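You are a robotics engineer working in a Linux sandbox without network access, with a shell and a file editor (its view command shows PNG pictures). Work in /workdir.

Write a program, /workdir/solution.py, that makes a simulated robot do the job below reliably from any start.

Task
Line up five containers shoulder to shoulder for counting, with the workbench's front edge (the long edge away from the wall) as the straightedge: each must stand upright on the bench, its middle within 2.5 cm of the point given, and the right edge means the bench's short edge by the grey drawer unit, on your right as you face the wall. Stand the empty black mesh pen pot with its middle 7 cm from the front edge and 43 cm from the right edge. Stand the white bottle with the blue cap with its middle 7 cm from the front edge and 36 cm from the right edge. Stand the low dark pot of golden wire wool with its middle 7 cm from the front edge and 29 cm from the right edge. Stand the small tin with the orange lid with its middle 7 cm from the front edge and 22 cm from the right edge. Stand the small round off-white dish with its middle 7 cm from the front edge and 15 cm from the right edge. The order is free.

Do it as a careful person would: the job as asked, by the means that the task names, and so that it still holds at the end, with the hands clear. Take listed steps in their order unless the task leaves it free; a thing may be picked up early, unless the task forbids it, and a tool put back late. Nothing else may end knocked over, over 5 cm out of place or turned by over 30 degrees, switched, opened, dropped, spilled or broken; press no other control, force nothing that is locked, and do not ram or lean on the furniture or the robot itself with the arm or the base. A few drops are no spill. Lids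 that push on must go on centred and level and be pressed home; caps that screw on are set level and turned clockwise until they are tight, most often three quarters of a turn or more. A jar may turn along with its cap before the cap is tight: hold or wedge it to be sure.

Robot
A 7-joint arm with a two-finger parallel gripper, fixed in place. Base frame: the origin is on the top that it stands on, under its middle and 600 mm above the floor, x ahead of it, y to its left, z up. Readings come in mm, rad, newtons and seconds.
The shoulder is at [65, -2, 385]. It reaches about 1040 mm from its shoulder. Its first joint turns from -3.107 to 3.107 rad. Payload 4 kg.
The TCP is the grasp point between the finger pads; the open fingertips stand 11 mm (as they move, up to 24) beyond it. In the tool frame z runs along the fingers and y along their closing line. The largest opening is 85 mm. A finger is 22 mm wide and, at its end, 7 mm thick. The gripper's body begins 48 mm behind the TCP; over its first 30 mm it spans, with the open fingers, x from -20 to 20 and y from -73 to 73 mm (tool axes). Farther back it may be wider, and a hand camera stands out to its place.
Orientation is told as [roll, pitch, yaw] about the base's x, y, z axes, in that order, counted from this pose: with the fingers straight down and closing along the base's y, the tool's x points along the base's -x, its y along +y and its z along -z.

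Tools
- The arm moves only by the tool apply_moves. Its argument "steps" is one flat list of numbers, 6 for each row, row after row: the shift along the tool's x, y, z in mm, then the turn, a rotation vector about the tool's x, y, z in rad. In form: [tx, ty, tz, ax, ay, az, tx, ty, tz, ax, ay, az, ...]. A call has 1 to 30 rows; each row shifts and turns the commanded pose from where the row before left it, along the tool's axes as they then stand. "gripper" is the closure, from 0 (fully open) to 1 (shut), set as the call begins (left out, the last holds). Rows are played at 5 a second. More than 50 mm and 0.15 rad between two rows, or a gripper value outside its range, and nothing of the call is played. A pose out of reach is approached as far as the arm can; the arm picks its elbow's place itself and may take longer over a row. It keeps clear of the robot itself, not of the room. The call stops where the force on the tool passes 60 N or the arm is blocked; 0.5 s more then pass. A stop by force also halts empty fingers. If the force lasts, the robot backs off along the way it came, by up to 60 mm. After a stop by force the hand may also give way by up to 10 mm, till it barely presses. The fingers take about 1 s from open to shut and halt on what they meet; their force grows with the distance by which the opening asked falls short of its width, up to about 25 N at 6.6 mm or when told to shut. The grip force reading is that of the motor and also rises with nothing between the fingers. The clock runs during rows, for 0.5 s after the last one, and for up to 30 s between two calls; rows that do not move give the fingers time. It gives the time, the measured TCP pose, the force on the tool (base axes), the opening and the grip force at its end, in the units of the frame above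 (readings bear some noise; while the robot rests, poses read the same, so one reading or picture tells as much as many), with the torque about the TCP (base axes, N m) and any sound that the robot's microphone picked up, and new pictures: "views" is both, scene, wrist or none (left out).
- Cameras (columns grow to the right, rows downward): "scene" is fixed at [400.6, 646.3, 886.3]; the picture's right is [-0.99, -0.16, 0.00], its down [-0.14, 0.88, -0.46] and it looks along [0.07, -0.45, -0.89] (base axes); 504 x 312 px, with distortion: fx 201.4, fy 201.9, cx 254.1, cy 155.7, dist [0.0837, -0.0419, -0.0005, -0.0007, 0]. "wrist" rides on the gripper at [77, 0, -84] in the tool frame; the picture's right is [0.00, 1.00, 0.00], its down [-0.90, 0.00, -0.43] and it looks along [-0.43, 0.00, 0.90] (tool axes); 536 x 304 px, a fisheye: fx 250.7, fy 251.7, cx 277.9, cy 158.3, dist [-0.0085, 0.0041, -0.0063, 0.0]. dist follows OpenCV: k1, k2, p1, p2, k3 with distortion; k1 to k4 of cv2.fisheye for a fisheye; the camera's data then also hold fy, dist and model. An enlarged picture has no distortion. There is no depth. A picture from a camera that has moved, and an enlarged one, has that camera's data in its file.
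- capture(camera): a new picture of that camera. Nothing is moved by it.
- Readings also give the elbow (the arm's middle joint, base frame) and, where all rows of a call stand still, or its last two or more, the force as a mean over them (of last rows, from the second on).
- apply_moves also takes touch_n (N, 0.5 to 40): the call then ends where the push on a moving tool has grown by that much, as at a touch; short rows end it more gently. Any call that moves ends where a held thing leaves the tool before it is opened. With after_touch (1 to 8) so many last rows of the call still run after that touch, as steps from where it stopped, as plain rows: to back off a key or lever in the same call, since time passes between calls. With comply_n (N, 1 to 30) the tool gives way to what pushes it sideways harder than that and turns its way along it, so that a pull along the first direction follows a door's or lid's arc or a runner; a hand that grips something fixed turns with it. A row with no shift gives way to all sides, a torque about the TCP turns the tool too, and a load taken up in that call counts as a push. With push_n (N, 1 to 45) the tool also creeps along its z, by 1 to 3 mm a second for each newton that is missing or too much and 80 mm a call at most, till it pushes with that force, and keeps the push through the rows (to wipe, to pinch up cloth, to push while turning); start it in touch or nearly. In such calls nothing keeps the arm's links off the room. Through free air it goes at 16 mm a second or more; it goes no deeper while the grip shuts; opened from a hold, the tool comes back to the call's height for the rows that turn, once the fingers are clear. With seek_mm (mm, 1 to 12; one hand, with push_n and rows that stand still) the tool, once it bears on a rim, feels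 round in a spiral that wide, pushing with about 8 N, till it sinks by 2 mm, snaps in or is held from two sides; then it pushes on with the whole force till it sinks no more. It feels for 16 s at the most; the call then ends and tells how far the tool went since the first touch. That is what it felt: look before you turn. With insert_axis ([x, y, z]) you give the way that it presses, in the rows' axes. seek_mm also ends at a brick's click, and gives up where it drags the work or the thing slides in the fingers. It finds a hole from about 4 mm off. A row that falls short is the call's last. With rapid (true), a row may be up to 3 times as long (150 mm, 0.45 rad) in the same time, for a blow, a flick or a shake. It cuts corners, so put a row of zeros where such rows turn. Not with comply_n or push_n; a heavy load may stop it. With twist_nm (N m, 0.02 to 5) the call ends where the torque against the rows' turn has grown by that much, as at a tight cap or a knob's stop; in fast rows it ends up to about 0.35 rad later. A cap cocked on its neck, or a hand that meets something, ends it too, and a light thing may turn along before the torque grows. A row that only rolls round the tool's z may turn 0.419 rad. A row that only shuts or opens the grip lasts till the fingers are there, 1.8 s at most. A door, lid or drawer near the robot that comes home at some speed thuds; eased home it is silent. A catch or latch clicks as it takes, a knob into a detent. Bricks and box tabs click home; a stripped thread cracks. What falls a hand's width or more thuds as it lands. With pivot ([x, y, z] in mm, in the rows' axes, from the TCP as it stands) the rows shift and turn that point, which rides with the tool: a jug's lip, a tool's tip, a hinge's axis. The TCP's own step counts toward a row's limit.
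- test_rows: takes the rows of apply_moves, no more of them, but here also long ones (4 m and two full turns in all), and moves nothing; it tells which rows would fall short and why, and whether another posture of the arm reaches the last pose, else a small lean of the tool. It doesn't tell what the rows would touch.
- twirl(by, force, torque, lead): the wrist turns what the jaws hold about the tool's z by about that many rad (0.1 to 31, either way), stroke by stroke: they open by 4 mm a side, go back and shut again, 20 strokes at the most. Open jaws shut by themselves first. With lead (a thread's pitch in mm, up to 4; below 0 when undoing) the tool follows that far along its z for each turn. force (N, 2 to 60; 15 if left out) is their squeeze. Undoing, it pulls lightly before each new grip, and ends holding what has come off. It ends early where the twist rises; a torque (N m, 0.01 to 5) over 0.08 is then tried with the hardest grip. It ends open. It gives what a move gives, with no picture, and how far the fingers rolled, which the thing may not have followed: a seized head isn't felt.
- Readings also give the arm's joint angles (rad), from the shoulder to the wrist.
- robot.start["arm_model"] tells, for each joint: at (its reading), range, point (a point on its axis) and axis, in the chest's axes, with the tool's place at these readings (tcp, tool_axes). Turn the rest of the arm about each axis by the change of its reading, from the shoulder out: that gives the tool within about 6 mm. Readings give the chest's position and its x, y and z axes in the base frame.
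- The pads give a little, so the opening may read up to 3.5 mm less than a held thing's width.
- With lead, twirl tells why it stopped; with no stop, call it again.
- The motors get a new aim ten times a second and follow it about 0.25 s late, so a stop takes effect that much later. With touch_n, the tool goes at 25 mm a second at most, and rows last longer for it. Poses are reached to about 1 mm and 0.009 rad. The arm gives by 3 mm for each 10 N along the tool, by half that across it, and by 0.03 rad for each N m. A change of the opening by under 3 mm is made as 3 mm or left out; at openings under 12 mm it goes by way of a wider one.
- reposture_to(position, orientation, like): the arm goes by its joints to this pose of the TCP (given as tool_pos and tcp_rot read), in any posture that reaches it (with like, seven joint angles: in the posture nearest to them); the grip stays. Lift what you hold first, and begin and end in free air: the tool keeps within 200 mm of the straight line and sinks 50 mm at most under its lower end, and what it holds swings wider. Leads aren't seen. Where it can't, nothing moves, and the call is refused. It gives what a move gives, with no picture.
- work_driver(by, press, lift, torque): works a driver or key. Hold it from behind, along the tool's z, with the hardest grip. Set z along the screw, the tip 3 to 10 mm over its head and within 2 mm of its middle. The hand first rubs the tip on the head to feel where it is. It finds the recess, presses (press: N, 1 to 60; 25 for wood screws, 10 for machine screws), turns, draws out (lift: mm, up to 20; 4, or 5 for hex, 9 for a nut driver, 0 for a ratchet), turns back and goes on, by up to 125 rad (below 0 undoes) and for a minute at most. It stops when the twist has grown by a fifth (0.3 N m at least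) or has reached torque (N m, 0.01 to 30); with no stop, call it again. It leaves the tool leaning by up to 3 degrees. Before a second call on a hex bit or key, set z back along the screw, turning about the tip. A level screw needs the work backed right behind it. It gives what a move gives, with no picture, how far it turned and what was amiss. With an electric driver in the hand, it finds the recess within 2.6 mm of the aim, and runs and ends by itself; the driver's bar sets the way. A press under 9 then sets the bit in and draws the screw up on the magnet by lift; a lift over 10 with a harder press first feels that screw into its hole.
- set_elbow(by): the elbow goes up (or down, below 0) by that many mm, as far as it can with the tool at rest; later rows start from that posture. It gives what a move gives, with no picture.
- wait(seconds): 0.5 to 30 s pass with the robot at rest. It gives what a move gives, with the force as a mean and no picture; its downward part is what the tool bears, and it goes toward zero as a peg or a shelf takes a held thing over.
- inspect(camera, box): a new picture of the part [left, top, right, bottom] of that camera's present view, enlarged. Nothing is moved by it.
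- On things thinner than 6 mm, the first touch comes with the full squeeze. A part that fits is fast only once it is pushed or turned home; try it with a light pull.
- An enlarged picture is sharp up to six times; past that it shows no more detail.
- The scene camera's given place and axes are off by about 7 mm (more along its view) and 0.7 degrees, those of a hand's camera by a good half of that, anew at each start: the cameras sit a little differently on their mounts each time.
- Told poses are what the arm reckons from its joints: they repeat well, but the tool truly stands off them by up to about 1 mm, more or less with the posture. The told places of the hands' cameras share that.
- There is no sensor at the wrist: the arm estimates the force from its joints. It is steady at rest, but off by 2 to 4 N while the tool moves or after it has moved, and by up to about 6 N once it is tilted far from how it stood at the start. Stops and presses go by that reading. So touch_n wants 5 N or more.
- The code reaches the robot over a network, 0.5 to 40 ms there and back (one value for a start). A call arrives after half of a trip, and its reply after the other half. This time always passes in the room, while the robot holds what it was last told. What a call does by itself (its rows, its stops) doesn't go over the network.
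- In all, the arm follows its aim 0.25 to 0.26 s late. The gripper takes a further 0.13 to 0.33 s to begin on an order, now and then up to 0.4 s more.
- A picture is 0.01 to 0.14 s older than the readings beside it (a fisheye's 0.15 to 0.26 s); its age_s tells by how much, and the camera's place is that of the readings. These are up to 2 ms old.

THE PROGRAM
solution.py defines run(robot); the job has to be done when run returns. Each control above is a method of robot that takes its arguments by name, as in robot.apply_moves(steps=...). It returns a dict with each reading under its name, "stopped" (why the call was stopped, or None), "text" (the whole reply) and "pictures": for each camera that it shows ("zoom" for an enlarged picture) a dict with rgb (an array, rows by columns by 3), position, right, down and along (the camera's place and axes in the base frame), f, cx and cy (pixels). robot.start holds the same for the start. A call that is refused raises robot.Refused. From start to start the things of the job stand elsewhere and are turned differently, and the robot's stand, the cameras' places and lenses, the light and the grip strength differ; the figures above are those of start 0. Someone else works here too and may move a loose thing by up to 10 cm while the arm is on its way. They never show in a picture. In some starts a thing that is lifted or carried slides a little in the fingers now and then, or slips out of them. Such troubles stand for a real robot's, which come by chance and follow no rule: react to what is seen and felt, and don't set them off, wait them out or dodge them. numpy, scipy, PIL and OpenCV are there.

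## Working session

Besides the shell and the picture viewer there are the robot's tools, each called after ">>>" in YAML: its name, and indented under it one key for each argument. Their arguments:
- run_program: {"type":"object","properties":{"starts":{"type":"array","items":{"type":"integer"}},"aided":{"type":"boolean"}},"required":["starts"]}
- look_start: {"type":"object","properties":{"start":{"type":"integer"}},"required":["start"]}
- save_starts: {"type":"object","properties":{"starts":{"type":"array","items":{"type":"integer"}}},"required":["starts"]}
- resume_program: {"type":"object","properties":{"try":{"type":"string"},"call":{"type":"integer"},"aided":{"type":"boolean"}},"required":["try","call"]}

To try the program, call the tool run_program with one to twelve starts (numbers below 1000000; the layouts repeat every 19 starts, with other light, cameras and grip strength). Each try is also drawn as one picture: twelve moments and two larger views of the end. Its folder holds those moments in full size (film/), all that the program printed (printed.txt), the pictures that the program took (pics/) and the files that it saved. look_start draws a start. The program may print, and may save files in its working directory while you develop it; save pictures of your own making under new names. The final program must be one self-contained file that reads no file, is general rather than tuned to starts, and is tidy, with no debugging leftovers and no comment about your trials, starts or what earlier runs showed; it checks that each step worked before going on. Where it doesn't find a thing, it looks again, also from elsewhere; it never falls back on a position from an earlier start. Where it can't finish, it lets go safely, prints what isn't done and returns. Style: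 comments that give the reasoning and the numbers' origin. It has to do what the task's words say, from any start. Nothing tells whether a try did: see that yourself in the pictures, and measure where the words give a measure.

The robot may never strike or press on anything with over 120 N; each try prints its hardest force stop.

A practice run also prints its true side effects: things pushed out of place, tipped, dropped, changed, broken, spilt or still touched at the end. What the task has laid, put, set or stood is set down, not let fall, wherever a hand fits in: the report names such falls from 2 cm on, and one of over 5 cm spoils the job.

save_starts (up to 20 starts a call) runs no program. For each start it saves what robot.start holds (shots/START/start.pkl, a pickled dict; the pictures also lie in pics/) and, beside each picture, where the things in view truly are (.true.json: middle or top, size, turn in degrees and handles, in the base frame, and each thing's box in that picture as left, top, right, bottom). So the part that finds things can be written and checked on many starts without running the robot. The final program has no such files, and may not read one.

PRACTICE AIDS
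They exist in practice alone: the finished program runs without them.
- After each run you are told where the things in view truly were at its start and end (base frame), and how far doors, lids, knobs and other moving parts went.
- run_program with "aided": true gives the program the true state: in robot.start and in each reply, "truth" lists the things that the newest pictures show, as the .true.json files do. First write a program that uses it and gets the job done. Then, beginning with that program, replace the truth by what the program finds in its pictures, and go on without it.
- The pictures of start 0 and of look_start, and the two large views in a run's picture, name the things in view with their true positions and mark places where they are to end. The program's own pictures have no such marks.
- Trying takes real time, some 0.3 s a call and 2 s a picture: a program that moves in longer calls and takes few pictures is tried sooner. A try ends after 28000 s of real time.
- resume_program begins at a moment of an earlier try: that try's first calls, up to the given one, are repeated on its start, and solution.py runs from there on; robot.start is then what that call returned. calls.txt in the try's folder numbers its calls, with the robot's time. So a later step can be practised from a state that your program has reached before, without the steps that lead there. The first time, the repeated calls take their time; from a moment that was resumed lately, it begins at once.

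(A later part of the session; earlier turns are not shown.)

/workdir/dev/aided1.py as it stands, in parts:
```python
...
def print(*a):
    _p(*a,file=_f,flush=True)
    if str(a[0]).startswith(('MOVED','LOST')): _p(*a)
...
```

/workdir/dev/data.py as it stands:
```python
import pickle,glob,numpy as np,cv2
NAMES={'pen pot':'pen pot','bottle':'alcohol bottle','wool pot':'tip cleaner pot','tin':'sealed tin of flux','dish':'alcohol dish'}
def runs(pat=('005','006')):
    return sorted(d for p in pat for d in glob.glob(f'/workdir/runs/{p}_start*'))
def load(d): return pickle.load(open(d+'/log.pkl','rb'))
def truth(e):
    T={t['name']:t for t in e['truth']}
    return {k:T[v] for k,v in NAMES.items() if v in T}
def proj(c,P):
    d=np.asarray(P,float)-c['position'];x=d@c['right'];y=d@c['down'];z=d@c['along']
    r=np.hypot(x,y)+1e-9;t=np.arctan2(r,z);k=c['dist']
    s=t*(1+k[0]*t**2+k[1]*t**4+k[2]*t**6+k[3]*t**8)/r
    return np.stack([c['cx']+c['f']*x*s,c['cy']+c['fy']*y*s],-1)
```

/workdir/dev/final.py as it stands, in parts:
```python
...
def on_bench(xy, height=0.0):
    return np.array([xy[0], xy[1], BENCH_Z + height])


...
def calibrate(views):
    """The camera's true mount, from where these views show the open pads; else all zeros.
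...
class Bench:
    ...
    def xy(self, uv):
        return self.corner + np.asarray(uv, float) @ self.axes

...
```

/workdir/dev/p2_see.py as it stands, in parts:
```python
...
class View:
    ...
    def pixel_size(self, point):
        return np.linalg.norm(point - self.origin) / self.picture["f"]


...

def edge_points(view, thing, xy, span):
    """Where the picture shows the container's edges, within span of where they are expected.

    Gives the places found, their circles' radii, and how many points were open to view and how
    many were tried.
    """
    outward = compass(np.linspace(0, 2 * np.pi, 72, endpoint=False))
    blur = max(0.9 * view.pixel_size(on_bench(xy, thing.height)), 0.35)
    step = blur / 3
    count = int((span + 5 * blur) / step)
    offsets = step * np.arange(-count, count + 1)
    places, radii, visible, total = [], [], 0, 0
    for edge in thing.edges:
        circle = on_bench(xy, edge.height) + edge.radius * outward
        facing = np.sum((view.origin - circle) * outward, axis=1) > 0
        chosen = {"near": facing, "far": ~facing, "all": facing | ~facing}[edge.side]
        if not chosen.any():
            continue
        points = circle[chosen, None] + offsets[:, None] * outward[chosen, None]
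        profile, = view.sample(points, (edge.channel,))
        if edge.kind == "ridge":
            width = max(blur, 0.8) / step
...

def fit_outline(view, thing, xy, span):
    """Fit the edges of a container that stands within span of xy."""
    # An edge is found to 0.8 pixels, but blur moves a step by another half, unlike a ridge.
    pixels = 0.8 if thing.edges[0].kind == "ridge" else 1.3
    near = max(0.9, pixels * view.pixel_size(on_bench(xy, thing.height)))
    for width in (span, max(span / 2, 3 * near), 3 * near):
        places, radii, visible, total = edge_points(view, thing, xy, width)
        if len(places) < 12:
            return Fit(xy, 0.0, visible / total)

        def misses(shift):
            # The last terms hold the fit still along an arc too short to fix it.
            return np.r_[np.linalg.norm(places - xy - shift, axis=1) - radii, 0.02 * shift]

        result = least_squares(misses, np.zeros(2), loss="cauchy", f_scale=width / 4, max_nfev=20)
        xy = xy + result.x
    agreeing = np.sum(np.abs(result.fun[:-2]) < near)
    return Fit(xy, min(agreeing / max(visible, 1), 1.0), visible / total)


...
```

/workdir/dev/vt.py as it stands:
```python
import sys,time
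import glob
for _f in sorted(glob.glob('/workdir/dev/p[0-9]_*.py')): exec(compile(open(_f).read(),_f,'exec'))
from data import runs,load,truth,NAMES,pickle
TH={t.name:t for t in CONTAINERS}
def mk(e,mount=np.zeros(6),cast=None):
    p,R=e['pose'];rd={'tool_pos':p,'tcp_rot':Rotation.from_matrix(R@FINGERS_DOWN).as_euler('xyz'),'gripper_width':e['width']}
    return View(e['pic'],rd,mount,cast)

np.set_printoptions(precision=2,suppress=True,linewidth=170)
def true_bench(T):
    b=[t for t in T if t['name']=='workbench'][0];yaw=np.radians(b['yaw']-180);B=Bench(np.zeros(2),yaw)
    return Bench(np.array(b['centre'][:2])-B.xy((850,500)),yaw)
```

>>> run_program:
  starts: [7,11,18,1,10,2]
  aided: true

```text
start 7: the program ran to its end; ended at 283 s after 177 calls; force stops 0; side effects: none; picture: runs/009_start7/film.png
truly, at the start (base frame, mm): pen pot middle [926.0, -355.0, 209.0], turned -47.0 degrees; workbench middle [863.0, -693.0, -220.0], turned 135.0 degrees; alcohol bottle middle [660.0, 103.0, 215.0], turned -57.0 degrees; tip cleaner pot middle [757.0, -163.0, 175.0], turned 135.0 degrees; sealed tin of flux middle [722.0, -350.0, 179.0], turned 138.0 degrees; alcohol dish middle [753.0, -530.0, 173.0], turned -136.0 degrees; soldering iron middle [410.0, -177.0, 194.0], turned -135.0 degrees; lid middle [660.0, 103.0, 266.0], turned -57.0 degrees; iron cord middle [339.0, -126.0, 166.0]; iron rest middle [403.0, -184.0, 182.0], turned -135.0 degrees; tube of solder wire middle [521.0, -179.0, 169.0], turned -135.0 degrees; tweezers leaf middle [558.0, -199.0, 165.0], turned to -0.0 degrees (shut 0.0, open 4.0); tweezers middle [556.0, -209.0, 165.0], turned -135.0 degrees; magnetic post middle [592.0, -285.0, 173.0], turned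 135.0 degrees
truly, at the end (base frame, mm): pen pot middle [869.0, -91.0, 209.0], turned -31.0 degrees; workbench middle [863.0, -693.0, -220.0], turned 135.0 degrees; alcohol bottle middle [818.0, -42.0, 215.0], turned -98.0 degrees; tip cleaner pot middle [770.0, 8.0, 175.0], turned 137.0 degrees; sealed tin of flux middle [720.0, 57.0, 179.0], turned 159.0 degrees; alcohol dish middle [670.0, 107.0, 173.0], turned -112.0 degrees; lid middle [818.0, -42.0, 266.0], turned -98.0 degrees; brass wool middle [770.0, 8.0, 178.0], turned 137.0 degrees; tube of solder wire middle [521.0, -179.0, 169.0], turned -135.0 degrees; magnetic post middle [638.0, -256.0, 173.0], turned 135.0 degrees; magnetic post middle [666.0, -295.0, 173.0], turned 135.0 degrees; steel holder plate middle [629.0, -290.0, 162.0], turned 135.0 degrees; soldering iron middle [410.0, -177.0, 194.0], turned -135.0 degrees; magnetic post middle [621.0, -324.0, 173.0], turned 135.0 degrees; iron rest middle [403.0, -184.0, 182.0], turned -135.0 degrees; iron cord middle [339.0, -126.0, 166.0]
truly, parts that move: tweezers leaf turns from 0 (shut) to 4 (open) degrees: -0 at the start, -0 to -0 on the way, -0 at the end; fan rotor turns from 0 (shut) to 360 (open) degrees: -0 at the start, -0 to -0 on the way, -0 at the end; heat dial turns from -60 (shut) to 60 (open) degrees: -60 at the start, -60 to -60 on the way, -60 at the end; station power switch turns from -12 (shut) to 12 (open) degrees: -12 at the start, -12 to -12 on the way, -12 at the end; fan switch turns from -12 (shut) to 12 (open) degrees: -12 at the start, -12 to -12 on the way, -12 at the end; tablet home key slides from 0 (shut) to 1 (open) mm: -0 at the start, -0 to -0 on the way, -0 at the end
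The pen pot: the arm fell short. Looking again.
The dish: it is no longer where it stood. Looking again.
The pen pot stands 1 mm from its point.
The bottle stands 1 mm from its point.
The wool pot stands 1 mm from its point.
The tin stands 0 mm from its point.
The dish stands 1 mm from its point.

start 11: the program ran to its end; ended at 260 s after 163 calls; force stops 0; side effects: none; picture: runs/009_start11/film.png
truly, at the start (base frame, mm): pen pot middle [813.0, 339.0, 209.0], turned -86.0 degrees; workbench middle [1100.0, 70.0, -220.0], turned 180.0 degrees; alcohol bottle middle [525.0, 535.0, 215.0], turned -4.0 degrees; tip cleaner pot middle [650.0, 370.0, 175.0], turned 180.0 degrees; sealed tin of flux middle [902.0, 242.0, 179.0], turned 68.0 degrees; alcohol dish middle [863.0, -48.0, 173.0], turned 1.0 degrees; lid middle [525.0, 535.0, 266.0], turned -4.0 degrees; soldering iron middle [415.0, 115.0, 194.0], turned -90.0 degrees; iron cord middle [329.0, 101.0, 166.0]; tube of solder wire middle [495.0, 192.0, 169.0], turned -90.0 degrees; iron rest middle [415.0, 105.0, 182.0], turned -90.0 degrees; tweezers leaf middle [536.0, 204.0, 165.0], turned to -0.0 degrees (shut 0.0, open 4.0); tweezers middle [541.0, 195.0, 165.0], turned -90.0 degrees
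truly, at the end (base frame, mm): pen pot middle [679.0, 502.0, 209.0], turned -71.0 degrees; workbench middle [1100.0, 70.0, -220.0], turned 180.0 degrees; alcohol bottle middle [609.0, 502.0, 215.0], turned -46.0 degrees; tip cleaner pot middle [539.0, 502.0, 175.0], turned -174.0 degrees; sealed tin of flux middle [470.0, 502.0, 179.0], turned 67.0 degrees; alcohol dish middle [400.0, 503.0, 173.0], turned 96.0 degrees; lid middle [609.0, 502.0, 266.0], turned -46.0 degrees; brass wool middle [539.0, 502.0, 178.0], turned -174.0 degrees; tube of solder wire middle [495.0, 192.0, 169.0], turned -90.0 degrees; tweezers leaf middle [536.0, 204.0, 165.0], turned to -0.0 degrees (shut 0.0, open 4.0); tweezers middle [541.0, 195.0, 165.0], turned -90.0 degrees; magnetic post middle [632.0, 220.0, 173.0], turned 180.0 degrees; magnetic post middle [680.0, 212.0, 173.0], turned 180.0 degrees; steel holder plate middle [650.0, 190.0, 162.0], turned 180.0 degrees; soldering iron middle [415.0, 115.0, 194.0], turned -90.0 degrees; iron rest middle [415.0, 105.0, 182.0], turned -90.0 degrees
truly, parts that move: tweezers leaf turns from 0 (shut) to 4 (open) degrees: -0 at the start, -0 to -0 on the way, -0 at the end; fan rotor turns from 0 (shut) to 360 (open) degrees: -0 at the start, -0 to -0 on the way, -0 at the end; heat dial turns from -60 (shut) to 60 (open) degrees: -60 at the start, -60 to -60 on the way, -60 at the end; station power switch turns from -12 (shut) to 12 (open) degrees: -12 at the start, -12 to -12 on the way, -12 at the end; fan switch turns from -12 (shut) to 12 (open) degrees: -12 at the start, -12 to -12 on the way, -12 at the end; tablet home key slides from 0 (shut) to 1 (open) mm: -0 at the start, -0 to -0 on the way, -0 at the end
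The pen pot stands 1 mm from its point.
The bottle stands 1 mm from its point.
The wool pot stands 1 mm from its point.
The tin stands 1 mm from its point.
The dish stands 2 mm from its point.

start 18: the program ran to its end; ended at 272 s after 168 calls; force stops 0; side effects: none; picture: runs/009_start18/film.png
truly, at the start (base frame, mm): pen pot middle [850.0, 395.0, 209.0], turned -10.0 degrees; workbench middle [1100.0, 120.0, -220.0], turned 180.0 degrees; alcohol bottle middle [351.0, 429.0, 215.0], turned 179.0 degrees; tip cleaner pot middle [650.0, 420.0, 175.0], turned 180.0 degrees; sealed tin of flux middle [903.0, 282.0, 179.0], turned -3.0 degrees; alcohol dish middle [916.0, 6.0, 173.0], turned -176.0 degrees; fan rotor middle [640.0, -129.0, 264.0], turned to -0.0 degrees (shut 0.0, open 360.0); station power switch middle [420.0, -123.0, 184.0], turned to -12.0 degrees (shut -12.0, open 12.0); heat dial middle [363.0, -120.0, 204.0], turned to -60.0 degrees (shut -60.0, open 60.0); fume fan middle [640.0, -135.0, 246.0], turned 180.0 degrees; soldering station middle [385.0, -190.0, 204.0], turned 180.0 degrees; soldering station plug middle [480.0, -388.0, 330.0], turned 180.0 degrees; parts tray middle [640.0, 80.0, 166.0], turned 180.0 degrees; soldering station cord middle [457.0, -338.0, 197.0]; iron rest middle [415.0, 155.0, 182.0], turned -90.0 degrees; usb-a socket middle [708.0, 51.0, 167.0], turned -90.0 degrees
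truly, at the end (base frame, mm): pen pot middle [683.0, 547.0, 209.0], turned 4.0 degrees; workbench middle [1100.0, 120.0, -220.0], turned 180.0 degrees; alcohol bottle middle [613.0, 547.0, 215.0], turned 96.0 degrees; tip cleaner pot middle [541.0, 547.0, 175.0], turned -178.0 degrees; sealed tin of flux middle [473.0, 548.0, 179.0], turned -5.0 degrees; alcohol dish middle [401.0, 546.0, 173.0], turned -95.0 degrees; lid middle [613.0, 547.0, 266.0], turned 96.0 degrees; brass wool middle [541.0, 546.0, 178.0], turned -178.0 degrees; tube of solder wire middle [495.0, 242.0, 169.0], turned -90.0 degrees; tweezers middle [541.0, 245.0, 165.0], turned -90.0 degrees; tweezers leaf middle [536.0, 254.0, 165.0], turned to -0.0 degrees (shut 0.0, open 4.0); steel holder plate middle [650.0, 240.0, 162.0], turned 180.0 degrees; soldering iron middle [415.0, 165.0, 194.0], turned -90.0 degrees; iron rest middle [415.0, 155.0, 182.0], turned -90.0 degrees; iron cord middle [329.0, 151.0, 166.0]
truly, parts that move: fan rotor turns from 0 (shut) to 360 (open) degrees: -0 at the start, -0 to -0 on the way, -0 at the end; station power switch turns from -12 (shut) to 12 (open) degrees: -12 at the start, -12 to -12 on the way, -12 at the end; heat dial turns from -60 (shut) to 60 (open) degrees: -60 at the start, -60 to -60 on the way, -60 at the end; tweezers leaf turns from 0 (shut) to 4 (open) degrees: -0 at the start, -0 to -0 on the way, -0 at the end; fan switch turns from -12 (shut) to 12 (open) degrees: -12 at the start, -12 to -12 on the way, -12 at the end; tablet home key slides from 0 (shut) to 1 (open) mm: -0 at the start, -0 to -0 on the way, -0 at the end
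The pen pot stands 1 mm from its point.
The bottle stands 1 mm from its point.
The wool pot stands 0 mm from its point.
The tin stands 2 mm from its point.
The dish stands 2 mm from its point.

start 1: the program ran to its end; ended at 257 s after 164 calls; force stops 0; side effects: none; picture: runs/009_start1/film.png
truly, at the start (base frame, mm): pen pot middle [820.0, 390.0, 209.0], turned 180.0 degrees; workbench middle [1100.0, 70.0, -220.0], turned 180.0 degrees; alcohol bottle middle [352.0, 324.0, 215.0], turned 158.0 degrees; tip cleaner pot middle [650.0, 370.0, 175.0], turned 180.0 degrees; sealed tin of flux middle [856.0, 200.0, 179.0], turned 104.0 degrees; alcohol dish middle [869.0, 65.0, 173.0], turned -180.0 degrees; lid middle [352.0, 324.0, 266.0], turned 158.0 degrees; iron cord middle [329.0, 101.0, 166.0]
truly, at the end (base frame, mm): pen pot middle [681.0, 498.0, 209.0], turned -169.0 degrees; workbench middle [1100.0, 70.0, -220.0], turned 180.0 degrees; alcohol bottle middle [611.0, 499.0, 215.0], turned 164.0 degrees; tip cleaner pot middle [542.0, 499.0, 175.0], turned -178.0 degrees; sealed tin of flux middle [471.0, 499.0, 179.0], turned 116.0 degrees; alcohol dish middle [401.0, 499.0, 173.0], turned -152.0 degrees; lid middle [611.0, 499.0, 266.0], turned 164.0 degrees; brass wool middle [542.0, 499.0, 178.0], turned -178.0 degrees; tube of solder wire middle [495.0, 192.0, 169.0], turned -90.0 degrees; magnetic post middle [632.0, 220.0, 173.0], turned 180.0 degrees; steel holder plate middle [650.0, 190.0, 162.0], turned 180.0 degrees; soldering iron middle [415.0, 115.0, 194.0], turned -90.0 degrees; iron rest middle [415.0, 105.0, 182.0], turned -90.0 degrees; iron cord middle [329.0, 101.0, 166.0]
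truly, parts that move: tweezers leaf turns from 0 (shut) to 4 (open) degrees: -0 at the start, -0 to -0 on the way, -0 at the end; fan rotor turns from 0 (shut) to 360 (open) degrees: -0 at the start, -0 to -0 on the way, -0 at the end; heat dial turns from -60 (shut) to 60 (open) degrees: -60 at the start, -60 to -60 on the way, -60 at the end; station power switch turns from -12 (shut) to 12 (open) degrees: -12 at the start, -12 to -12 on the way, -12 at the end; fan switch turns from -12 (shut) to 12 (open) degrees: -12 at the start, -12 to -12 on the way, -12 at the end; tablet home key slides from 0 (shut) to 1 (open) mm: -0 at the start, -0 to -0 on the way, -0 at the end
The pen pot stands 0 mm from its point.
The bottle stands 1 mm from its point.
The wool pot stands 1 mm from its point.
The tin stands 0 mm from its point.
The dish stands 1 mm from its point.

start 10: the program ran to its end; ended at 265 s after 172 calls; force stops 0; side effects: none; picture: runs/009_start10/film.png
truly, at the start (base frame, mm): pen pot middle [900.0, 394.0, 209.0], turned 179.0 degrees; workbench middle [1100.0, 70.0, -220.0], turned 180.0 degrees; alcohol bottle middle [471.0, 551.0, 215.0], turned 95.0 degrees; tip cleaner pot middle [650.0, 370.0, 175.0], turned -180.0 degrees; sealed tin of flux middle [787.0, 259.0, 179.0], turned 177.0 degrees; alcohol dish middle [821.0, 123.0, 173.0], turned 17.0 degrees; soldering iron middle [415.0, 115.0, 194.0], turned -90.0 degrees; tube of solder wire middle [495.0, 192.0, 169.0], turned -90.0 degrees; tweezers leaf middle [536.0, 204.0, 165.0], turned to -0.0 degrees (shut 0.0, open 4.0); tweezers middle [541.0, 195.0, 165.0], turned -90.0 degrees; iron rest middle [415.0, 105.0, 182.0], turned -90.0 degrees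; magnetic post middle [620.0, 167.0, 173.0], turned 180.0 degrees; magnetic post middle [632.0, 220.0, 173.0], turned 180.0 degrees; magnetic post middle [668.0, 160.0, 173.0], turned 180.0 degrees; steel holder plate middle [650.0, 190.0, 162.0], turned 180.0 degrees; magnetic post middle [680.0, 212.0, 173.0], turned 180.0 degrees
truly, at the end (base frame, mm): pen pot middle [681.0, 501.0, 209.0], turned -168.0 degrees; workbench middle [1100.0, 70.0, -220.0], turned 180.0 degrees; alcohol bottle middle [609.0, 500.0, 215.0], turned 60.0 degrees; tip cleaner pot middle [540.0, 499.0, 175.0], turned -178.0 degrees; sealed tin of flux middle [470.0, 500.0, 179.0], turned 176.0 degrees; alcohol dish middle [401.0, 500.0, 173.0], turned 40.0 degrees; lid middle [609.0, 500.0, 266.0], turned 60.0 degrees; brass wool middle [540.0, 499.0, 178.0], turned -178.0 degrees; tube of solder wire middle [495.0, 192.0, 169.0], turned -90.0 degrees; tweezers leaf middle [536.0, 204.0, 165.0], turned to -0.0 degrees (shut 0.0, open 4.0); tweezers middle [541.0, 195.0, 165.0], turned -90.0 degrees; magnetic post middle [632.0, 220.0, 173.0], turned 180.0 degrees; magnetic post middle [680.0, 212.0, 173.0], turned 180.0 degrees; steel holder plate middle [650.0, 190.0, 162.0], turned 180.0 degrees; magnetic post middle [620.0, 167.0, 173.0], turned 180.0 degrees; soldering iron middle [415.0, 115.0, 194.0], turned -90.0 degrees
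truly, parts that move: tweezers leaf turns from 0 (shut) to 4 (open) degrees: -0 at the start, -0 to -0 on the way, -0 at the end; fan rotor turns from 0 (shut) to 360 (open) degrees: -0 at the start, -0 to -0 on the way, -0 at the end; heat dial turns from -60 (shut) to 60 (open) degrees: -60 at the start, -60 to -60 on the way, -60 at the end; station power switch turns from -12 (shut) to 12 (open) degrees: -12 at the start, -12 to -12 on the way, -12 at the end; fan switch turns from -12 (shut) to 12 (open) degrees: -12 at the start, -12 to -12 on the way, -12 at the end; tablet home key slides from 0 (shut) to 1 (open) mm: -0 at the start, -0 to -0 on the way, -0 at the end
The tin: it is no longer where it stood. Looking again.
The pen pot stands 3 mm from its point.
The bottle stands 1 mm from its point.
The wool pot stands 1 mm from its point.
The tin stands 1 mm from its point.
The dish stands 1 mm from its point.

start 2: the program ran to its end; ended at 262 s after 162 calls; force stops 0; side effects: none; picture: runs/009_start2/film.png
truly, at the start (base frame, mm): pen pot middle [789.0, 436.0, 209.0], turned 92.0 degrees; workbench middle [1100.0, 120.0, -220.0], turned 180.0 degrees; alcohol bottle middle [338.0, 445.0, 215.0], turned 166.0 degrees; tip cleaner pot middle [650.0, 420.0, 175.0], turned 180.0 degrees; sealed tin of flux middle [830.0, 328.0, 179.0], turned -5.0 degrees; alcohol dish middle [837.0, 98.0, 173.0], turned 179.0 degrees; heat dial middle [363.0, -120.0, 204.0], turned to -60.0 degrees (shut -60.0, open 60.0); station power switch middle [420.0, -123.0, 184.0], turned to -12.0 degrees (shut -12.0, open 12.0); soldering iron middle [415.0, 165.0, 194.0], turned -90.0 degrees; iron rest middle [415.0, 155.0, 182.0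], turned -90.0 degrees; fan rotor middle [640.0, -129.0, 264.0], turned to -0.0 degrees (shut 0.0, open 360.0); soldering station middle [385.0, -190.0, 204.0], turned 180.0 degrees; iron cord middle [329.0, 151.0, 166.0]; fume fan middle [640.0, -135.0, 246.0], turned 180.0 degrees; parts tray middle [640.0, 80.0, 166.0], turned 180.0 degrees; tube of solder wire middle [495.0, 242.0, 169.0], turned -90.0 degrees
truly, at the end (base frame, mm): pen pot middle [682.0, 548.0, 209.0], turned 102.0 degrees; workbench middle [1100.0, 120.0, -220.0], turned 180.0 degrees; alcohol bottle middle [611.0, 549.0, 215.0], turned 81.0 degrees; tip cleaner pot middle [543.0, 550.0, 175.0], turned -179.0 degrees; sealed tin of flux middle [472.0, 549.0, 179.0], turned -11.0 degrees; alcohol dish middle [401.0, 549.0, 173.0], turned -154.0 degrees; lid middle [611.0, 549.0, 266.0], turned 81.0 degrees; brass wool middle [543.0, 550.0, 178.0], turned -179.0 degrees; tube of solder wire middle [495.0, 242.0, 169.0], turned -90.0 degrees; magnetic post middle [632.0, 270.0, 173.0], turned 180.0 degrees; tweezers leaf middle [536.0, 254.0, 165.0], turned to -0.0 degrees (shut 0.0, open 4.0); magnetic post middle [680.0, 262.0, 173.0], turned 180.0 degrees; steel holder plate middle [650.0, 240.0, 162.0], turned 180.0 degrees; soldering iron middle [415.0, 165.0, 194.0], turned -90.0 degrees; magnetic post middle [668.0, 210.0, 173.0], turned 180.0 degrees; iron rest middle [415.0, 155.0, 182.0], turned -90.0 degrees
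truly, parts that move: heat dial turns from -60 (shut) to 60 (open) degrees: -60 at the start, -60 to -60 on the way, -60 at the end; station power switch turns from -12 (shut) to 12 (open) degrees: -12 at the start, -12 to -12 on the way, -12 at the end; fan rotor turns from 0 (shut) to 360 (open) degrees: -0 at the start, -0 to -0 on the way, -0 at the end; tweezers leaf turns from 0 (shut) to 4 (open) degrees: -0 at the start, -0 to -0 on the way, -0 at the end; fan switch turns from -12 (shut) to 12 (open) degrees: -12 at the start, -12 to -12 on the way, -12 at the end; tablet home key slides from 0 (shut) to 1 (open) mm: -0 at the start, -0 to -0 on the way, -0 at the end
The pen pot stands 0 mm from its point.
The bottle stands 2 mm from its point.
The wool pot stands 2 mm from its point.
The tin stands 1 mm from its point.
The dish stands 1 mm from its point.
```

```bash
cd /workdir; for s in 7 11 18 1 10 2; do echo == $s; grep -v -E '^  (take True|down|put miss)' runs/009_start$s/dbg.txt | cut -c1-190; done; grep -h 'down' runs/009_start*/dbg.txt | awk '{print $2,$3}' | tr '\n' ';'; grep -h 'take True' runs/009_start*/dbg.txt | cut -c12-100 | head -30
```

```text
== 7
   MOVED# 9 magnetic post [592.0, -285.0, 173.0] [621.0, -324.0, 173.0] 0 tcp [ 413.4 -375.   389.2]
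   MOVED# 11 hub chip [538.0, -409.0, 165.0] [551.0, -396.0, 165.0] 0 tcp [ 591.1 -484.6  389.9]
survey [-2.8 -0.3  5.7] [613.3 262.1] -45.0 {'pen pot': (0, 0), 'bottle': (-1, 0), 'wool pot': (-2, 1), 'tin': (-2, 1), 'dish': (1, 1)}
PLAN #16 p7 pen pot lean 54 h 88 | sw 0 bk 55/40 op 85 m 17 | sw 0 bk 55/40 op 85 m 17 | lift 18 [[657, 215], [430, 70]]
   held 12 [  0.1  -0.3 -87.6] tilt 0 w 79.7
  ! put the arm fell short # 40
  find_again pen pot [-0.2  0.1] 0 p 15
PLAN #45 p16 bottle lean 48 h 60 | sw 0 bk 53/48 op 85 m 17 | sw -24 bk 53/48 op 85 m 16 | lift 18 [[144, 80], [360, 70]]
   held 21 [  0.3   0.5 -59.3] tilt 0 w 45.6
PLAN #69 p24 wool pot lean 36 h 25 | sw 0 bk 27/37 op 85 m 18 | sw -12 bk 27/37 op 85 m 17 | lift 18 [[400, 199], [285, 125], [290, 70]]
   held 29 [  0.2  -0.1 -24.5] tilt 0 w 67.3
PLAN #95 p33 tin lean 18 h 28 | sw -12 bk 13/40 op 85 m 15 | sw -24 bk 13/40 op 85 m 16 | lift 18 [[508, 356], [525, 245], [205, 125], [220, 70]]
   held 38 [ -0.2   0.4 -28.1] tilt 0 w 53.6
PLAN #125 p44 dish lean 36 h 24 | sw 0 bk 23/31 op 85 m 18 | sw -24 bk 23/31 op 85 m 17 | lift 18 [[658, 460], [525, 245], [125, 125], [150, 70]]
   MOVED# 131 alcohol dish [753.0, -530.0, 173.0] [698.0, -525.0, 173.0] 0 tcp [ 735.7 -515.8  310.1]
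  ! measure_close it is no longer where it stood # 132
  ! take it is no longer where it stood # 132
  find_again dish [-0.7  0.5] 0 p 46
PLAN #137 p47 dish lean 36 h 24 | sw 0 bk 23/31 op 85 m 18 | sw -24 bk 23/31 op 85 m 17 | lift 18 [[615, 497], [525, 245], [125, 125], [150, 70]]
   held 52 [ -0.3  -0.3 -24. ] tilt 0 w 65.1
check_row {'pen pot': 1.0, 'bottle': 1.3, 'wool pot': 0.9, 'tin': 0.2, 'dish': 1.2}
cpu 28 t 282.7
== 11
survey [ 1.3 -2.8  2.4] [249.7 571.5] -0.1 {'pen pot': (0, 1), 'bottle': (-1, 1), 'wool pot': (-2, 0), 'tin': (-2, 0), 'dish': (-1, 1)}
PLAN #17 p7 pen pot lean 36 h 88 | sw 0 bk 29/40 op 85 m 18 | sw 0 bk 29/40 op 85 m 18 | lift 18 [[563, 230], [430, 70]]
   MOVED# 29 hub chip [670.0, 41.0, 165.0] [687.0, 59.0, 165.0] 0 tcp [803.7 334.2 261.5]
   held 12 [ -0.3  -1.  -89.5] tilt 1 w 78.8
PLAN #41 p15 bottle lean 48 h 60 | sw 0 bk 53/48 op 85 m 17 | sw -36 bk 53/48 op 85 m 16 | lift 18 [[275, 35], [360, 70]]
   held 20 [  0.3  -1.  -60.8] tilt 0 w 44.8
PLAN #63 p22 wool pot lean 36 h 25 | sw 0 bk 27/37 op 85 m 18 | sw -12 bk 27/37 op 85 m 17 | lift 18 [[399, 200], [285, 125], [290, 70]]
   held 27 [ -0.1  -1.2 -25.3] tilt 0 w 67.3
PLAN #89 p31 tin lean 36 h 28 | sw 0 bk 29/40 op 85 m 18 | sw -36 bk 29/40 op 85 m 17 | lift 18 [[651, 328], [205, 125], [220, 70]]
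   held 36 [  0.8  -0.4 -28.4] tilt 0 w 53.6
PLAN #121 p43 dish lean 54 h 24 | sw -60 bk 43/31 op 85 m 6 | sw -24 bk 43/31 op 85 m 16 | lift 18 [[613, 618], [525, 245], [125, 125], [150, 70]]
   MOVED# 123 hub chip [687.0, 59.0, 165.0] [687.0, 41.0, 165.0] 0 tcp [442.3 493.5 420.6]
   held 48 [ -0.9  -0.4 -24. ] tilt 0 w 65.5
check_row {'pen pot': 1.0, 'bottle': 0.8, 'wool pot': 1.4, 'tin': 1.4, 'dish': 2.1}
cpu 21 t 260.1
== 18
survey [-2.8  2.1 -8.8] [252.7 616.9] -0.2 {'pen pot': (0, -2), 'bottle': (2, -1), 'wool pot': (1, -2), 'tin': (-1, -2), 'dish': (-1, -2)}
PLAN #16 p7 pen pot lean 42 h 88 | sw 0 bk 36/40 op 85 m 18 | sw 0 bk 36/40 op 85 m 18 | lift 18 [[599, 221], [430, 70]]
   held 12 [  0.   -1.2 -88.1] tilt 1 w 79.2
PLAN #40 p15 bottle lean 48 h 60 | sw 36 bk 53/48 op 85 m 16 | sw -36 bk 53/48 op 85 m 16 | lift 18 [[101, 189], [360, 70]]
   held 20 [  1.2   0.2 -60.8] tilt 1 w 45.5
PLAN #66 p24 wool pot lean 36 h 25 | sw 0 bk 27/37 op 85 m 18 | sw -12 bk 27/37 op 85 m 17 | lift 18 [[399, 197], [285, 125], [290, 70]]
   held 29 [  0.6  -1.4 -25.7] tilt 0 w 67.5
   held 30 [  1.3  -0.8 -45. ] tilt 0 w 67.5
PLAN #93 p33 tin lean 42 h 28 | sw 0 bk 36/40 op 85 m 18 | sw -36 bk 36/40 op 85 m 16 | lift 18 [[651, 334], [205, 125], [220, 70]]
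   held 38 [  1.4  -0.6 -28. ] tilt 0 w 53.2
PLAN #125 p45 dish lean 60 h 24 | sw -48 bk 54/31 op 85 m 14 | sw -24 bk 54/31 op 85 m 16 | lift 18 [[665, 610], [605, 285], [125, 125], [150, 70]]
   held 50 [  0.3  -0.5 -24.1] tilt 0 w 64.0
   held 56 [  0.3   0.5 -27.6] tilt 5 w 64.0
   held 57 [ -0.1   0.2 -28. ] tilt 5 w 64.0
   held 58 [ -0.3   0.4 -27.5] tilt 5 w 64.0
check_row {'pen pot': 1.3, 'bottle': 1.4, 'wool pot': 0.2, 'tin': 1.8, 'dish': 1.8}
cpu 21 t 271.7
== 1
survey [-1.9 -0.  -3.2] [250.1 568.3] -0.0 {'pen pot': (0, 0), 'bottle': (-1, -1), 'wool pot': (-1, 0), 'tin': (-2, 1), 'dish': (0, 1)}
PLAN #16 p7 pen pot lean 36 h 88 | sw 0 bk 29/40 op 85 m 18 | sw 0 bk 29/40 op 85 m 18 | lift 18 [[570, 178], [430, 70]]
   held 12 [  0.1   0.2 -88.4] tilt 0 w 79.9
PLAN #40 p15 bottle lean 48 h 60 | sw -48 bk 53/48 op 85 m 16 | sw -36 bk 53/48 op 85 m 16 | lift 18 [[101, 245], [360, 70]]
   held 20 [  1.2   0.1 -60.6] tilt 0 w 45.1
PLAN #66 p24 wool pot lean 36 h 25 | sw 0 bk 27/37 op 85 m 18 | sw -12 bk 27/37 op 85 m 17 | lift 18 [[399, 198], [285, 125], [290, 70]]
   held 29 [  1.3   0.4 -25.3] tilt 0 w 67.7
PLAN #92 p33 tin lean 36 h 28 | sw 0 bk 29/40 op 85 m 18 | sw -24 bk 29/40 op 85 m 17 | lift 18 [[604, 367], [565, 285], [205, 125], [220, 70]]
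   MOVED# 94 hub chip [670.0, 41.0, 165.0] [687.0, 59.0, 165.0] 0 tcp [518.7 483.4 420. ]
   held 38 [  0.4   0.  -28.5] tilt 0 w 53.6
PLAN #124 p45 dish lean 36 h 24 | sw 0 bk 23/31 op 85 m 18 | sw -24 bk 23/31 op 85 m 17 | lift 18 [[619, 502], [525, 245], [125, 125], [150, 70]]
   held 50 [  0.8   0.3 -23.4] tilt 0 w 64.8
check_row {'pen pot': 0.4, 'bottle': 1.3, 'wool pot': 0.8, 'tin': 0.3, 'dish': 0.8}
cpu 23 t 257.1
== 10
survey [-1.2  3.4 13.1] [249.8 570. ] -0.0 {'pen pot': (0, 2), 'bottle': (-1, 1), 'wool pot': (0, 1), 'tin': (-1, 0), 'dish': (0, 2)}
PLAN #16 p7 pen pot lean 54 h 88 | sw 0 bk 55/40 op 85 m 17 | sw 0 bk 55/40 op 85 m 17 | lift 18 [[651, 174], [430, 70]]
   held 12 [  1.2   0.2 -87.7] tilt 0 w 79.6
PLAN #42 p16 bottle lean 48 h 60 | sw 0 bk 53/48 op 85 m 17 | sw -24 bk 53/48 op 85 m 16 | lift 18 [[220, 18], [360, 70]]
   held 21 [ -0.1  -0.2 -59.9] tilt 1 w 45.6
PLAN #66 p24 wool pot lean 36 h 25 | sw 0 bk 27/37 op 85 m 18 | sw -12 bk 27/37 op 85 m 17 | lift 18 [[400, 199], [285, 125], [290, 70]]
   held 29 [  0.3   0.6 -25.6] tilt 0 w 67.7
PLAN #92 p33 tin lean 36 h 28 | sw 0 bk 29/40 op 85 m 18 | sw -36 bk 29/40 op 85 m 17 | lift 18 [[536, 310], [485, 245], [205, 125], [220, 70]]
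   MOVED# 98 sealed tin of flux [787.0, 259.0, 179.0] [884.0, 247.0, 179.0] 0 tcp [759.4 249.4 309.7]
  ! measure_close it is no longer where it stood # 99
  ! take it is no longer where it stood # 99
  find_again tin [-0.7  0.5] 0 p 35
PLAN #104 p36 tin lean 36 h 28 | sw 0 bk 29/40 op 85 m 18 | sw -36 bk 29/40 op 85 m 17 | lift 18 [[634, 322], [205, 125], [220, 70]]
   held 41 [  0.3  -0.  -27.9] tilt 0 w 53.7
PLAN #134 p47 dish lean 36 h 24 | sw 0 bk 23/31 op 85 m 18 | sw -24 bk 23/31 op 85 m 17 | lift 18 [[571, 445], [525, 245], [125, 125], [150, 70]]
   held 52 [  0.2   0.7 -23.7] tilt 0 w 65.3
check_row {'pen pot': 2.8, 'bottle': 1.3, 'wool pot': 0.8, 'tin': 1.3, 'dish': 0.7}
cpu 25 t 265.1
== 2
   MOVED# 11 magnetic post [620.0, 217.0, 173.0] [668.0, 210.0, 173.0] 0 tcp [766.4  67.1 389.8]
   MOVED# 12 magnetic post [668.0, 210.0, 173.0] [680.0, 262.0, 173.0] 0 tcp [776.2 297.7 389.3]
survey [1.9 2.7 1.1] [252.8 619.1] -0.0 {'pen pot': (3, 0), 'bottle': (1, 1), 'wool pot': (1, 1), 'tin': (1, 0), 'dish': (1, -1)}
PLAN #16 p7 pen pot lean 36 h 88 | sw 0 bk 29/40 op 85 m 18 | sw 0 bk 29/40 op 85 m 18 | lift 18 [[539, 182], [430, 70]]
   MOVED# 21 hub chip [670.0, 91.0, 165.0] [670.0, 109.0, 165.0] 0 tcp [767.5 421.5 310.5]
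   held 12 [ -1.   -0.6 -88. ] tilt 0 w 80.2
PLAN #40 p15 bottle lean 48 h 60 | sw 36 bk 53/48 op 85 m 16 | sw -36 bk 53/48 op 85 m 16 | lift 18 [[86, 173], [360, 70]]
   held 20 [ -2.2  -0.3 -60. ] tilt 1 w 45.2
PLAN #66 p24 wool pot lean 36 h 25 | sw 0 bk 27/37 op 85 m 18 | sw -12 bk 27/37 op 85 m 17 | lift 18 [[399, 198], [285, 125], [290, 70]]
   held 29 [ -0.7  -0.  -25.7] tilt 1 w 68.0
PLAN #92 p33 tin lean 36 h 28 | sw 0 bk 29/40 op 85 m 18 | sw -36 bk 29/40 op 85 m 17 | lift 18 [[578, 291], [205, 125], [220, 70]]
   held 38 [  0.1  -0.2 -27.5] tilt 0 w 52.8
PLAN #122 p44 dish lean 36 h 24 | sw 0 bk 23/31 op 85 m 18 | sw -24 bk 23/31 op 85 m 17 | lift 18 [[586, 521], [525, 245], [125, 125], [150, 70]]
   held 49 [ -0.3  -0.5 -24.4] tilt 0 w 65.4
check_row {'pen pot': 0.4, 'bottle': 1.9, 'wool pot': 1.8, 'tin': 0.5, 'dish': 0.9}
cpu 21 t 261.8
0.6 True;0.5 True;0.3 True;0.5 True;-0.4 True;0.0 True;0.1 True;0.7 True;-0.1 True;-0.2 True;0.4 True;0.8 True;0.9 True;1.1 True;0.4 True;-0.2 True;1.4 True;20.0 True;0.6 True;2.7 True;0.3 True;0.2 True;0.1 True;0.1 True;0.5 True;-0.3 False;-0.4 True;-0.2 True;0.4 True;0.1 True; 79.9 [(0.9, 0.94), (0.7, 0.92), (0.6, 0.82), (0.1, 0.75)]
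 45.1 [(1.0, 1.0), (1.3, 0.93), (1.1, 0.67), (0.9, 1.0)]
 67.7 [(1.3, 0.94), (1.2, 0.89), (1.1, 0.85), (0.9, 0.93)]
 53.6 [(0.9, 1.0), (0.8, 1.0), (0.6, 1.0), (0.8, 1.0)]
 64.8 [(0.8, 1.0), (0.4, 1.0), (0.7, 0.94), (0.4, 1.0)]
 79.6 [(0.9, 0.82), (1.0, 0.66), (0.4, 0.63), (1.0, 0.64)]
 45.6 [(0.6, 1.0), (0.6, 0.92), (0.7, 1.0), (0.6, 0.96)]
 67.7 [(0.4, 0.96), (0.5, 0.97), (0.4, 0.91), (0.8, 0.98)]
 53.7 [(0.4, 1.0), (0.3, 1.0), (0.2, 1.0), (0.1, 1.0)]
 65.3 [(0.9, 1.0), (0.8, 1.0), (0.8, 1.0), (0.7, 1.0)]
 78.8 [(0.9, 0.81), (0.9, 0.73), (0.7, 0.73), (0.5, 0.76)]
 44.8 [(0.5, 1.0), (0.6, 0.96), (1.0, 0.74), (0.8, 1.0)]
 67.3 [(0.6, 0.94), (0.8, 0.9), (0.8, 0.85), (0.6, 0.95)]
 53.6 [(1.1, 1.0), (1.3, 1.0), (1.2, 1.0), (0.9, 1.0)]
 65.5 [(1.7, 1.0), (1.8, 1.0), (2.2, 1.0), (2.0, 1.0)]
 79.2 [(1.7, 0.9), (1.7, 0.95), (1.5, 0.95), (1.8, 0.9)]
 45.5 [(2.3, 0.99), (2.3, 0.93), (2.3, 0.79), (2.1, 0.94)]
 67.5 [(2.1, 0.96), (1.9, 0.97), (1.6, 0.91), (1.9, 0.96)]
 53.2 [(2.1, 1.0), (2.0, 1.0), (2.1, 1.0), (1.7, 1.0)]
 64.0 [(0.7, 1.0), (0.9, 1.0), (0.8, 1.0), (1.0, 0.98)]
 80.2 [(0.8, 0.94), (0.6, 0.91), (0.7, 0.82), (0.8, 0.79)]
 45.2 [(1.5, 0.97), (1.2, 0.92), (1.1, 0.77), (0.7, 1.0)]
 68.0 [(0.8, 0.97), (0.6, 0.9), (0.5, 0.86), (0.7, 0.89)]
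 52.8 [(0.9, 1.0), (0.6, 1.0), (0.6, 1.0), (0.7, 1.0)]
 65.4 [(1.2, 1.0), (1.0, 1.0), (0.9, 0.96), (0.9, 1.0)]
 79.7 [(0.8, 0.84), (0.9, 0.76), (0.4, 0.53), (0.9, 0.59)]
 45.6 [(0.7, 1.0), (0.9, 0.96), (0.7, 0.71), (1.0, 1.0)]
 67.3 [(1.0, 0.96), (0.7, 0.88), (0.5, 0.86), (0.6, 0.95)]
 53.6 [(0.6, 1.0), (0.7, 1.0), (0.5, 1.0), (0.8, 1.0)]
 65.1 [(0.6, 1.0), (0.7, 0.99), (0.9, 0.97), (0.8, 1.0)]
```

```bash
cd /workdir; sed -n 33,46p runs/009_start7/calls.txt | cut -c1-330; grep -A4 'PLAN #16' runs/009_start7/dbg.txt | cut -c1-200; grep -h down runs/009_start*/dbg.txt | cut -c1-80 | head -30
```

```text
33 56.7 s apply_moves
34 56.8 s capture
35 59.4 s apply_moves
36 59.4 s capture
37 62.0 s apply_moves
38 65.6 s apply_moves
39 67.1 s apply_moves
40 70.0 s apply_moves
41 71.8 s apply_moves
42 73.5 s apply_moves
43 76.0 s reposture_to
44 77.5 s apply_moves
45 77.5 s capture
46 82.5 s apply_moves
PLAN #16 p7 pen pot lean 54 h 88 | sw 0 bk 55/40 op 85 m 17 | sw 0 bk 55/40 op 85 m 17 | lift 18 [[657, 215], [430, 70]]
  take True 79.7 [(0.8, 0.84), (0.9, 0.76), (0.4, 0.53), (0.9, 0.59)]
   held 12 [  0.1  -0.3 -87.6] tilt 0 w 79.7
  down -0.3 False [-0.1  0.9  0.   1.4 -0.  -0.1  0. ]
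  ! put the arm fell short # 40
  down 0.6 True [ 0.6  0.9 -0.1  1.1  0.1  0.5 -0. ]
  down 0.5 True [ 1.   0.9  0.   1.4  1.2  0.6 -1.8]
  down 0.3 True [ 1.   0.8  0.3  1.6 -0.1  0.1 -0.2]
  down 0.5 True [ 1.4  0.8  0.5  1.7 -0.1  0.1 -0.5]
  down -0.4 True [ 1.5  0.8  0.5  1.9 -0.2  0.  -0.5]
  down 0.0 True [ 0.7  0.9  0.   1.5  0.  -0.2 -0. ]
  down 0.1 True [ 1.3  1.   0.7  1.5 -0.5  0.1 -0.3]
  down 0.7 True [ 1.   0.8  0.3  1.6 -0.1  0.1 -0.2]
  down -0.1 True [ 1.5  0.9  0.7  1.6 -0.2  0.3 -0.7]
  down -0.2 True [ 1.5  0.8  0.5  1.9 -0.2  0.  -0.4]
  down 0.4 True [ 0.7  0.9 -0.   1.1  0.1  0.5 -0.1]
  down 0.8 True [ 1.5  1.1  1.   1.4 -0.5  0.4 -0.6]
  down 0.9 True [ 1.   0.8  0.3  1.6 -0.1  0.1 -0.2]
  down 1.1 True [ 1.5  0.9  0.7  1.6 -0.2  0.3 -0.7]
  down 0.4 True [ 1.1  0.8 -0.1  2.   2.3  0.8 -2.8]
  down -0.2 True [ 0.7  1.  -0.   1.1  0.1  0.3 -0. ]
  down 1.4 True [ 1.2  1.   0.5  1.2 -2.6 -0.4  1.8]
  down 20.0 True [ 1.1  0.9  0.3  1.5 -0.1  0.2 -0.2]
  down 0.6 True [ 1.6  1.   0.8  1.6 -0.3  0.3 -0.7]
  down 2.7 True [ 1.1  0.9 -0.2  2.   2.3  1.  -2.8]
  down 0.3 True [ 0.7  1.  -0.   0.9  0.   0.6 -0. ]
  down 0.2 True [ 1.2  1.   0.5  1.2 -2.6 -0.5  1.8]
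  down 0.1 True [ 1.1  0.9  0.3  1.4 -0.1  0.2 -0.3]
  down 0.1 True [ 1.5  1.   0.7  1.5 -0.1  0.4 -0.8]
  down 0.5 True [ 1.5  0.8  0.5  1.7 -0.1  0.1 -0.5]
  down -0.3 False [-0.1  0.9  0.   1.4 -0.  -0.1  0. ]
  down -0.4 True [ 0.5  1.   0.8  1.4 -0.6  0.2 -0.2]
  down -0.2 True [ 0.2  0.9  0.3  1.5 -0.1  0.2 -0.2]
  down 0.4 True [ 0.2  0.9  0.   1.3  0.2  0.7 -0.6]
  down 0.1 True [ 0.7  0.8  0.5  1.8 -0.2  0.1 -0.5]
```

```bash
cd /workdir/dev; python - <<'E'
s=open('p2_see.py').read()
s=s.replace("def edge_points(view, thing, xy, span):","def edge_points(view, thing, xy, span, lift):")
s=s.replace("blur = max(0.9 * view.pixel_size(on_bench(xy, thing.height)), 0.35)","blur = max(0.9 * view.pixel_size(on_bench(xy, lift + thing.height)), 0.35)")
s=s.replace("circle = on_bench(xy, edge.height) + edge.radius * outward","circle = on_bench(xy, lift + edge.height) + edge.radius * outward")
s=s.replace('''def fit_outline(view, thing, xy, span):
    """Fit the edges of a container that stands within span of xy."""''','''def fit_outline(view, thing, xy, span, lift=0.0):
    """Fit the edges of a container that is within span of xy, with its foot lift above the bench."""''')
s=s.replace("view.pixel_size(on_bench(xy, thing.height)))\n    for width","view.pixel_size(on_bench(xy, lift + thing.height)))\n    for width")
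s=s.replace("edge_points(view, thing, xy, width)","edge_points(view, thing, xy, width, lift)")
open('p2_see.py','w').write(s)
E
cat > t20.py <<'E'
from vt import *
import collections
res=collections.defaultdict(list)
for d in runs(('005','006','008','009')):
    log=load(d)
    sv=[e for e in log if e['tag'].startswith('survey')][:7]
    cast=mk(sv[0]).cast
    mount=calibrate([mk(e,cast=cast) for e in sv if e['width']>83])
    for i,e in enumerate(log):
        if e['tag'] not in ('lifted','carried','measure_held','follow_route'): continue
        v=mk(e,mount,cast)
        c=[(np.linalg.norm(np.array(t['centre'][:2])-v.tcp[:2]),n,t) for n,t in truth(e).items()];_,n,t=min(c,key=lambda x:x[0])
        if _>20 or e['width']<20: continue
        th=TH[n];nom=v.tcp[2]-160-th.grips[0];slide=nom-(t['foot_top_z'][0]-160)
        if slide<-8: continue
        out=[]
        for s in (0,6,12,18,24):
            f=fit_outline(v,th,v.tcp[:2],3.,nom-s);out.append((f.support,np.linalg.norm(f.xy-v.tcp[:2])))
        res[n].append((slide,np.array(out),d[-11:],i))
for n,r in res.items():
    ok=np.array([x[1] for x in r if x[0]<3])
    print(n,len(ok),'min',ok[:,:,0].min(0),'med',np.median(ok[:,:,0],0),'max',ok[:,:,0].max(0),'off',np.median(ok[:,:,1],0).round(1),'max gain',(ok[:,2:,0].max(1)-ok[:,:2,0].max(1)).max().round(2))
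    for x in r:
        if x[0]>=3: print('    ',round(x[0],1),x[1][:,0],x[1][:,1].round(1),x[2:])
E
python t20.py
```

```text
bottle 44 min [0.75 0.36 0.   0.   0.  ] med [1.   0.42 0.33 0.26 0.26] max [1.   0.74 0.44 0.35 0.34] off [1.  1.1 1.7 1.4 0.9] max gain -0.3
pen pot 47 min [0.54 0.28 0.19 0.08 0.07] med [0.7  0.53 0.35 0.28 0.22] max [0.94 0.62 0.47 0.45 0.36] off [0.9 3.3 3.1 2.7 2.1] max gain -0.11
wool pot 47 min [0.65 0.47 0.34 0.   0.  ] med [0.83 0.6  0.5  0.43 0.39] max [0.93 0.82 0.62 0.51 0.56] off [0.6 1.3 2.3 2.8 3.4] max gain -0.19
     23.5 [0.42 0.44 0.43 0.52 0.97] [4.1 3.  2.4 0.9 1.6] ('/006_start7', 28)
     24.3 [0.49 0.42 0.4  0.41 0.93] [3.6 2.9 2.4 2.  1.6] ('/006_start7', 29)
     20.0 [0.53 0.66 0.67 0.84 0.67] [3.3 2.5 1.4 1.4 2.2] ('009_start18', 30)
     20.3 [0.   0.64 0.7  0.74 0.64] [0.  2.6 1.2 0.7 1.9] ('009_start18', 31)
tin 65 min [0.66 0.   0.   0.   0.  ] med [1.   0.63 0.49 0.38 0.28] max [1.   0.85 0.77 0.51 0.39] off [0.5 0.8 1.3 1.9 0.3] max gain -0.19
     6.9 [0.9  1.   0.53 0.47 0.4 ] [0.9 0.6 0.8 0.6 0.5] ('/006_start2', 38)
     7.1 [0.72 0.98 0.47 0.45 0.36] [0.7 0.7 0.9 1.2 1.3] ('/006_start7', 37)
dish 82 min [0.76 0.   0.   0.   0.  ] med [0.97 0.62 0.4  0.25 0.25] max [1.   0.82 0.56 0.51 0.43] off [0.7 1.5 2.  2.2 2.8] max gain -0.32
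     3.6 [1. 0. 0. 0. 0.] [1.7 0.  0.  0.  0. ] ('009_start18', 56)
     4.0 [1. 0. 0. 0. 0.] [2.1 0.  0.  0.  0. ] ('009_start18', 57)
     3.5 [1.   0.   0.   0.   0.46] [2.7 0.  0.  0.  2.6] ('009_start18', 58)
```

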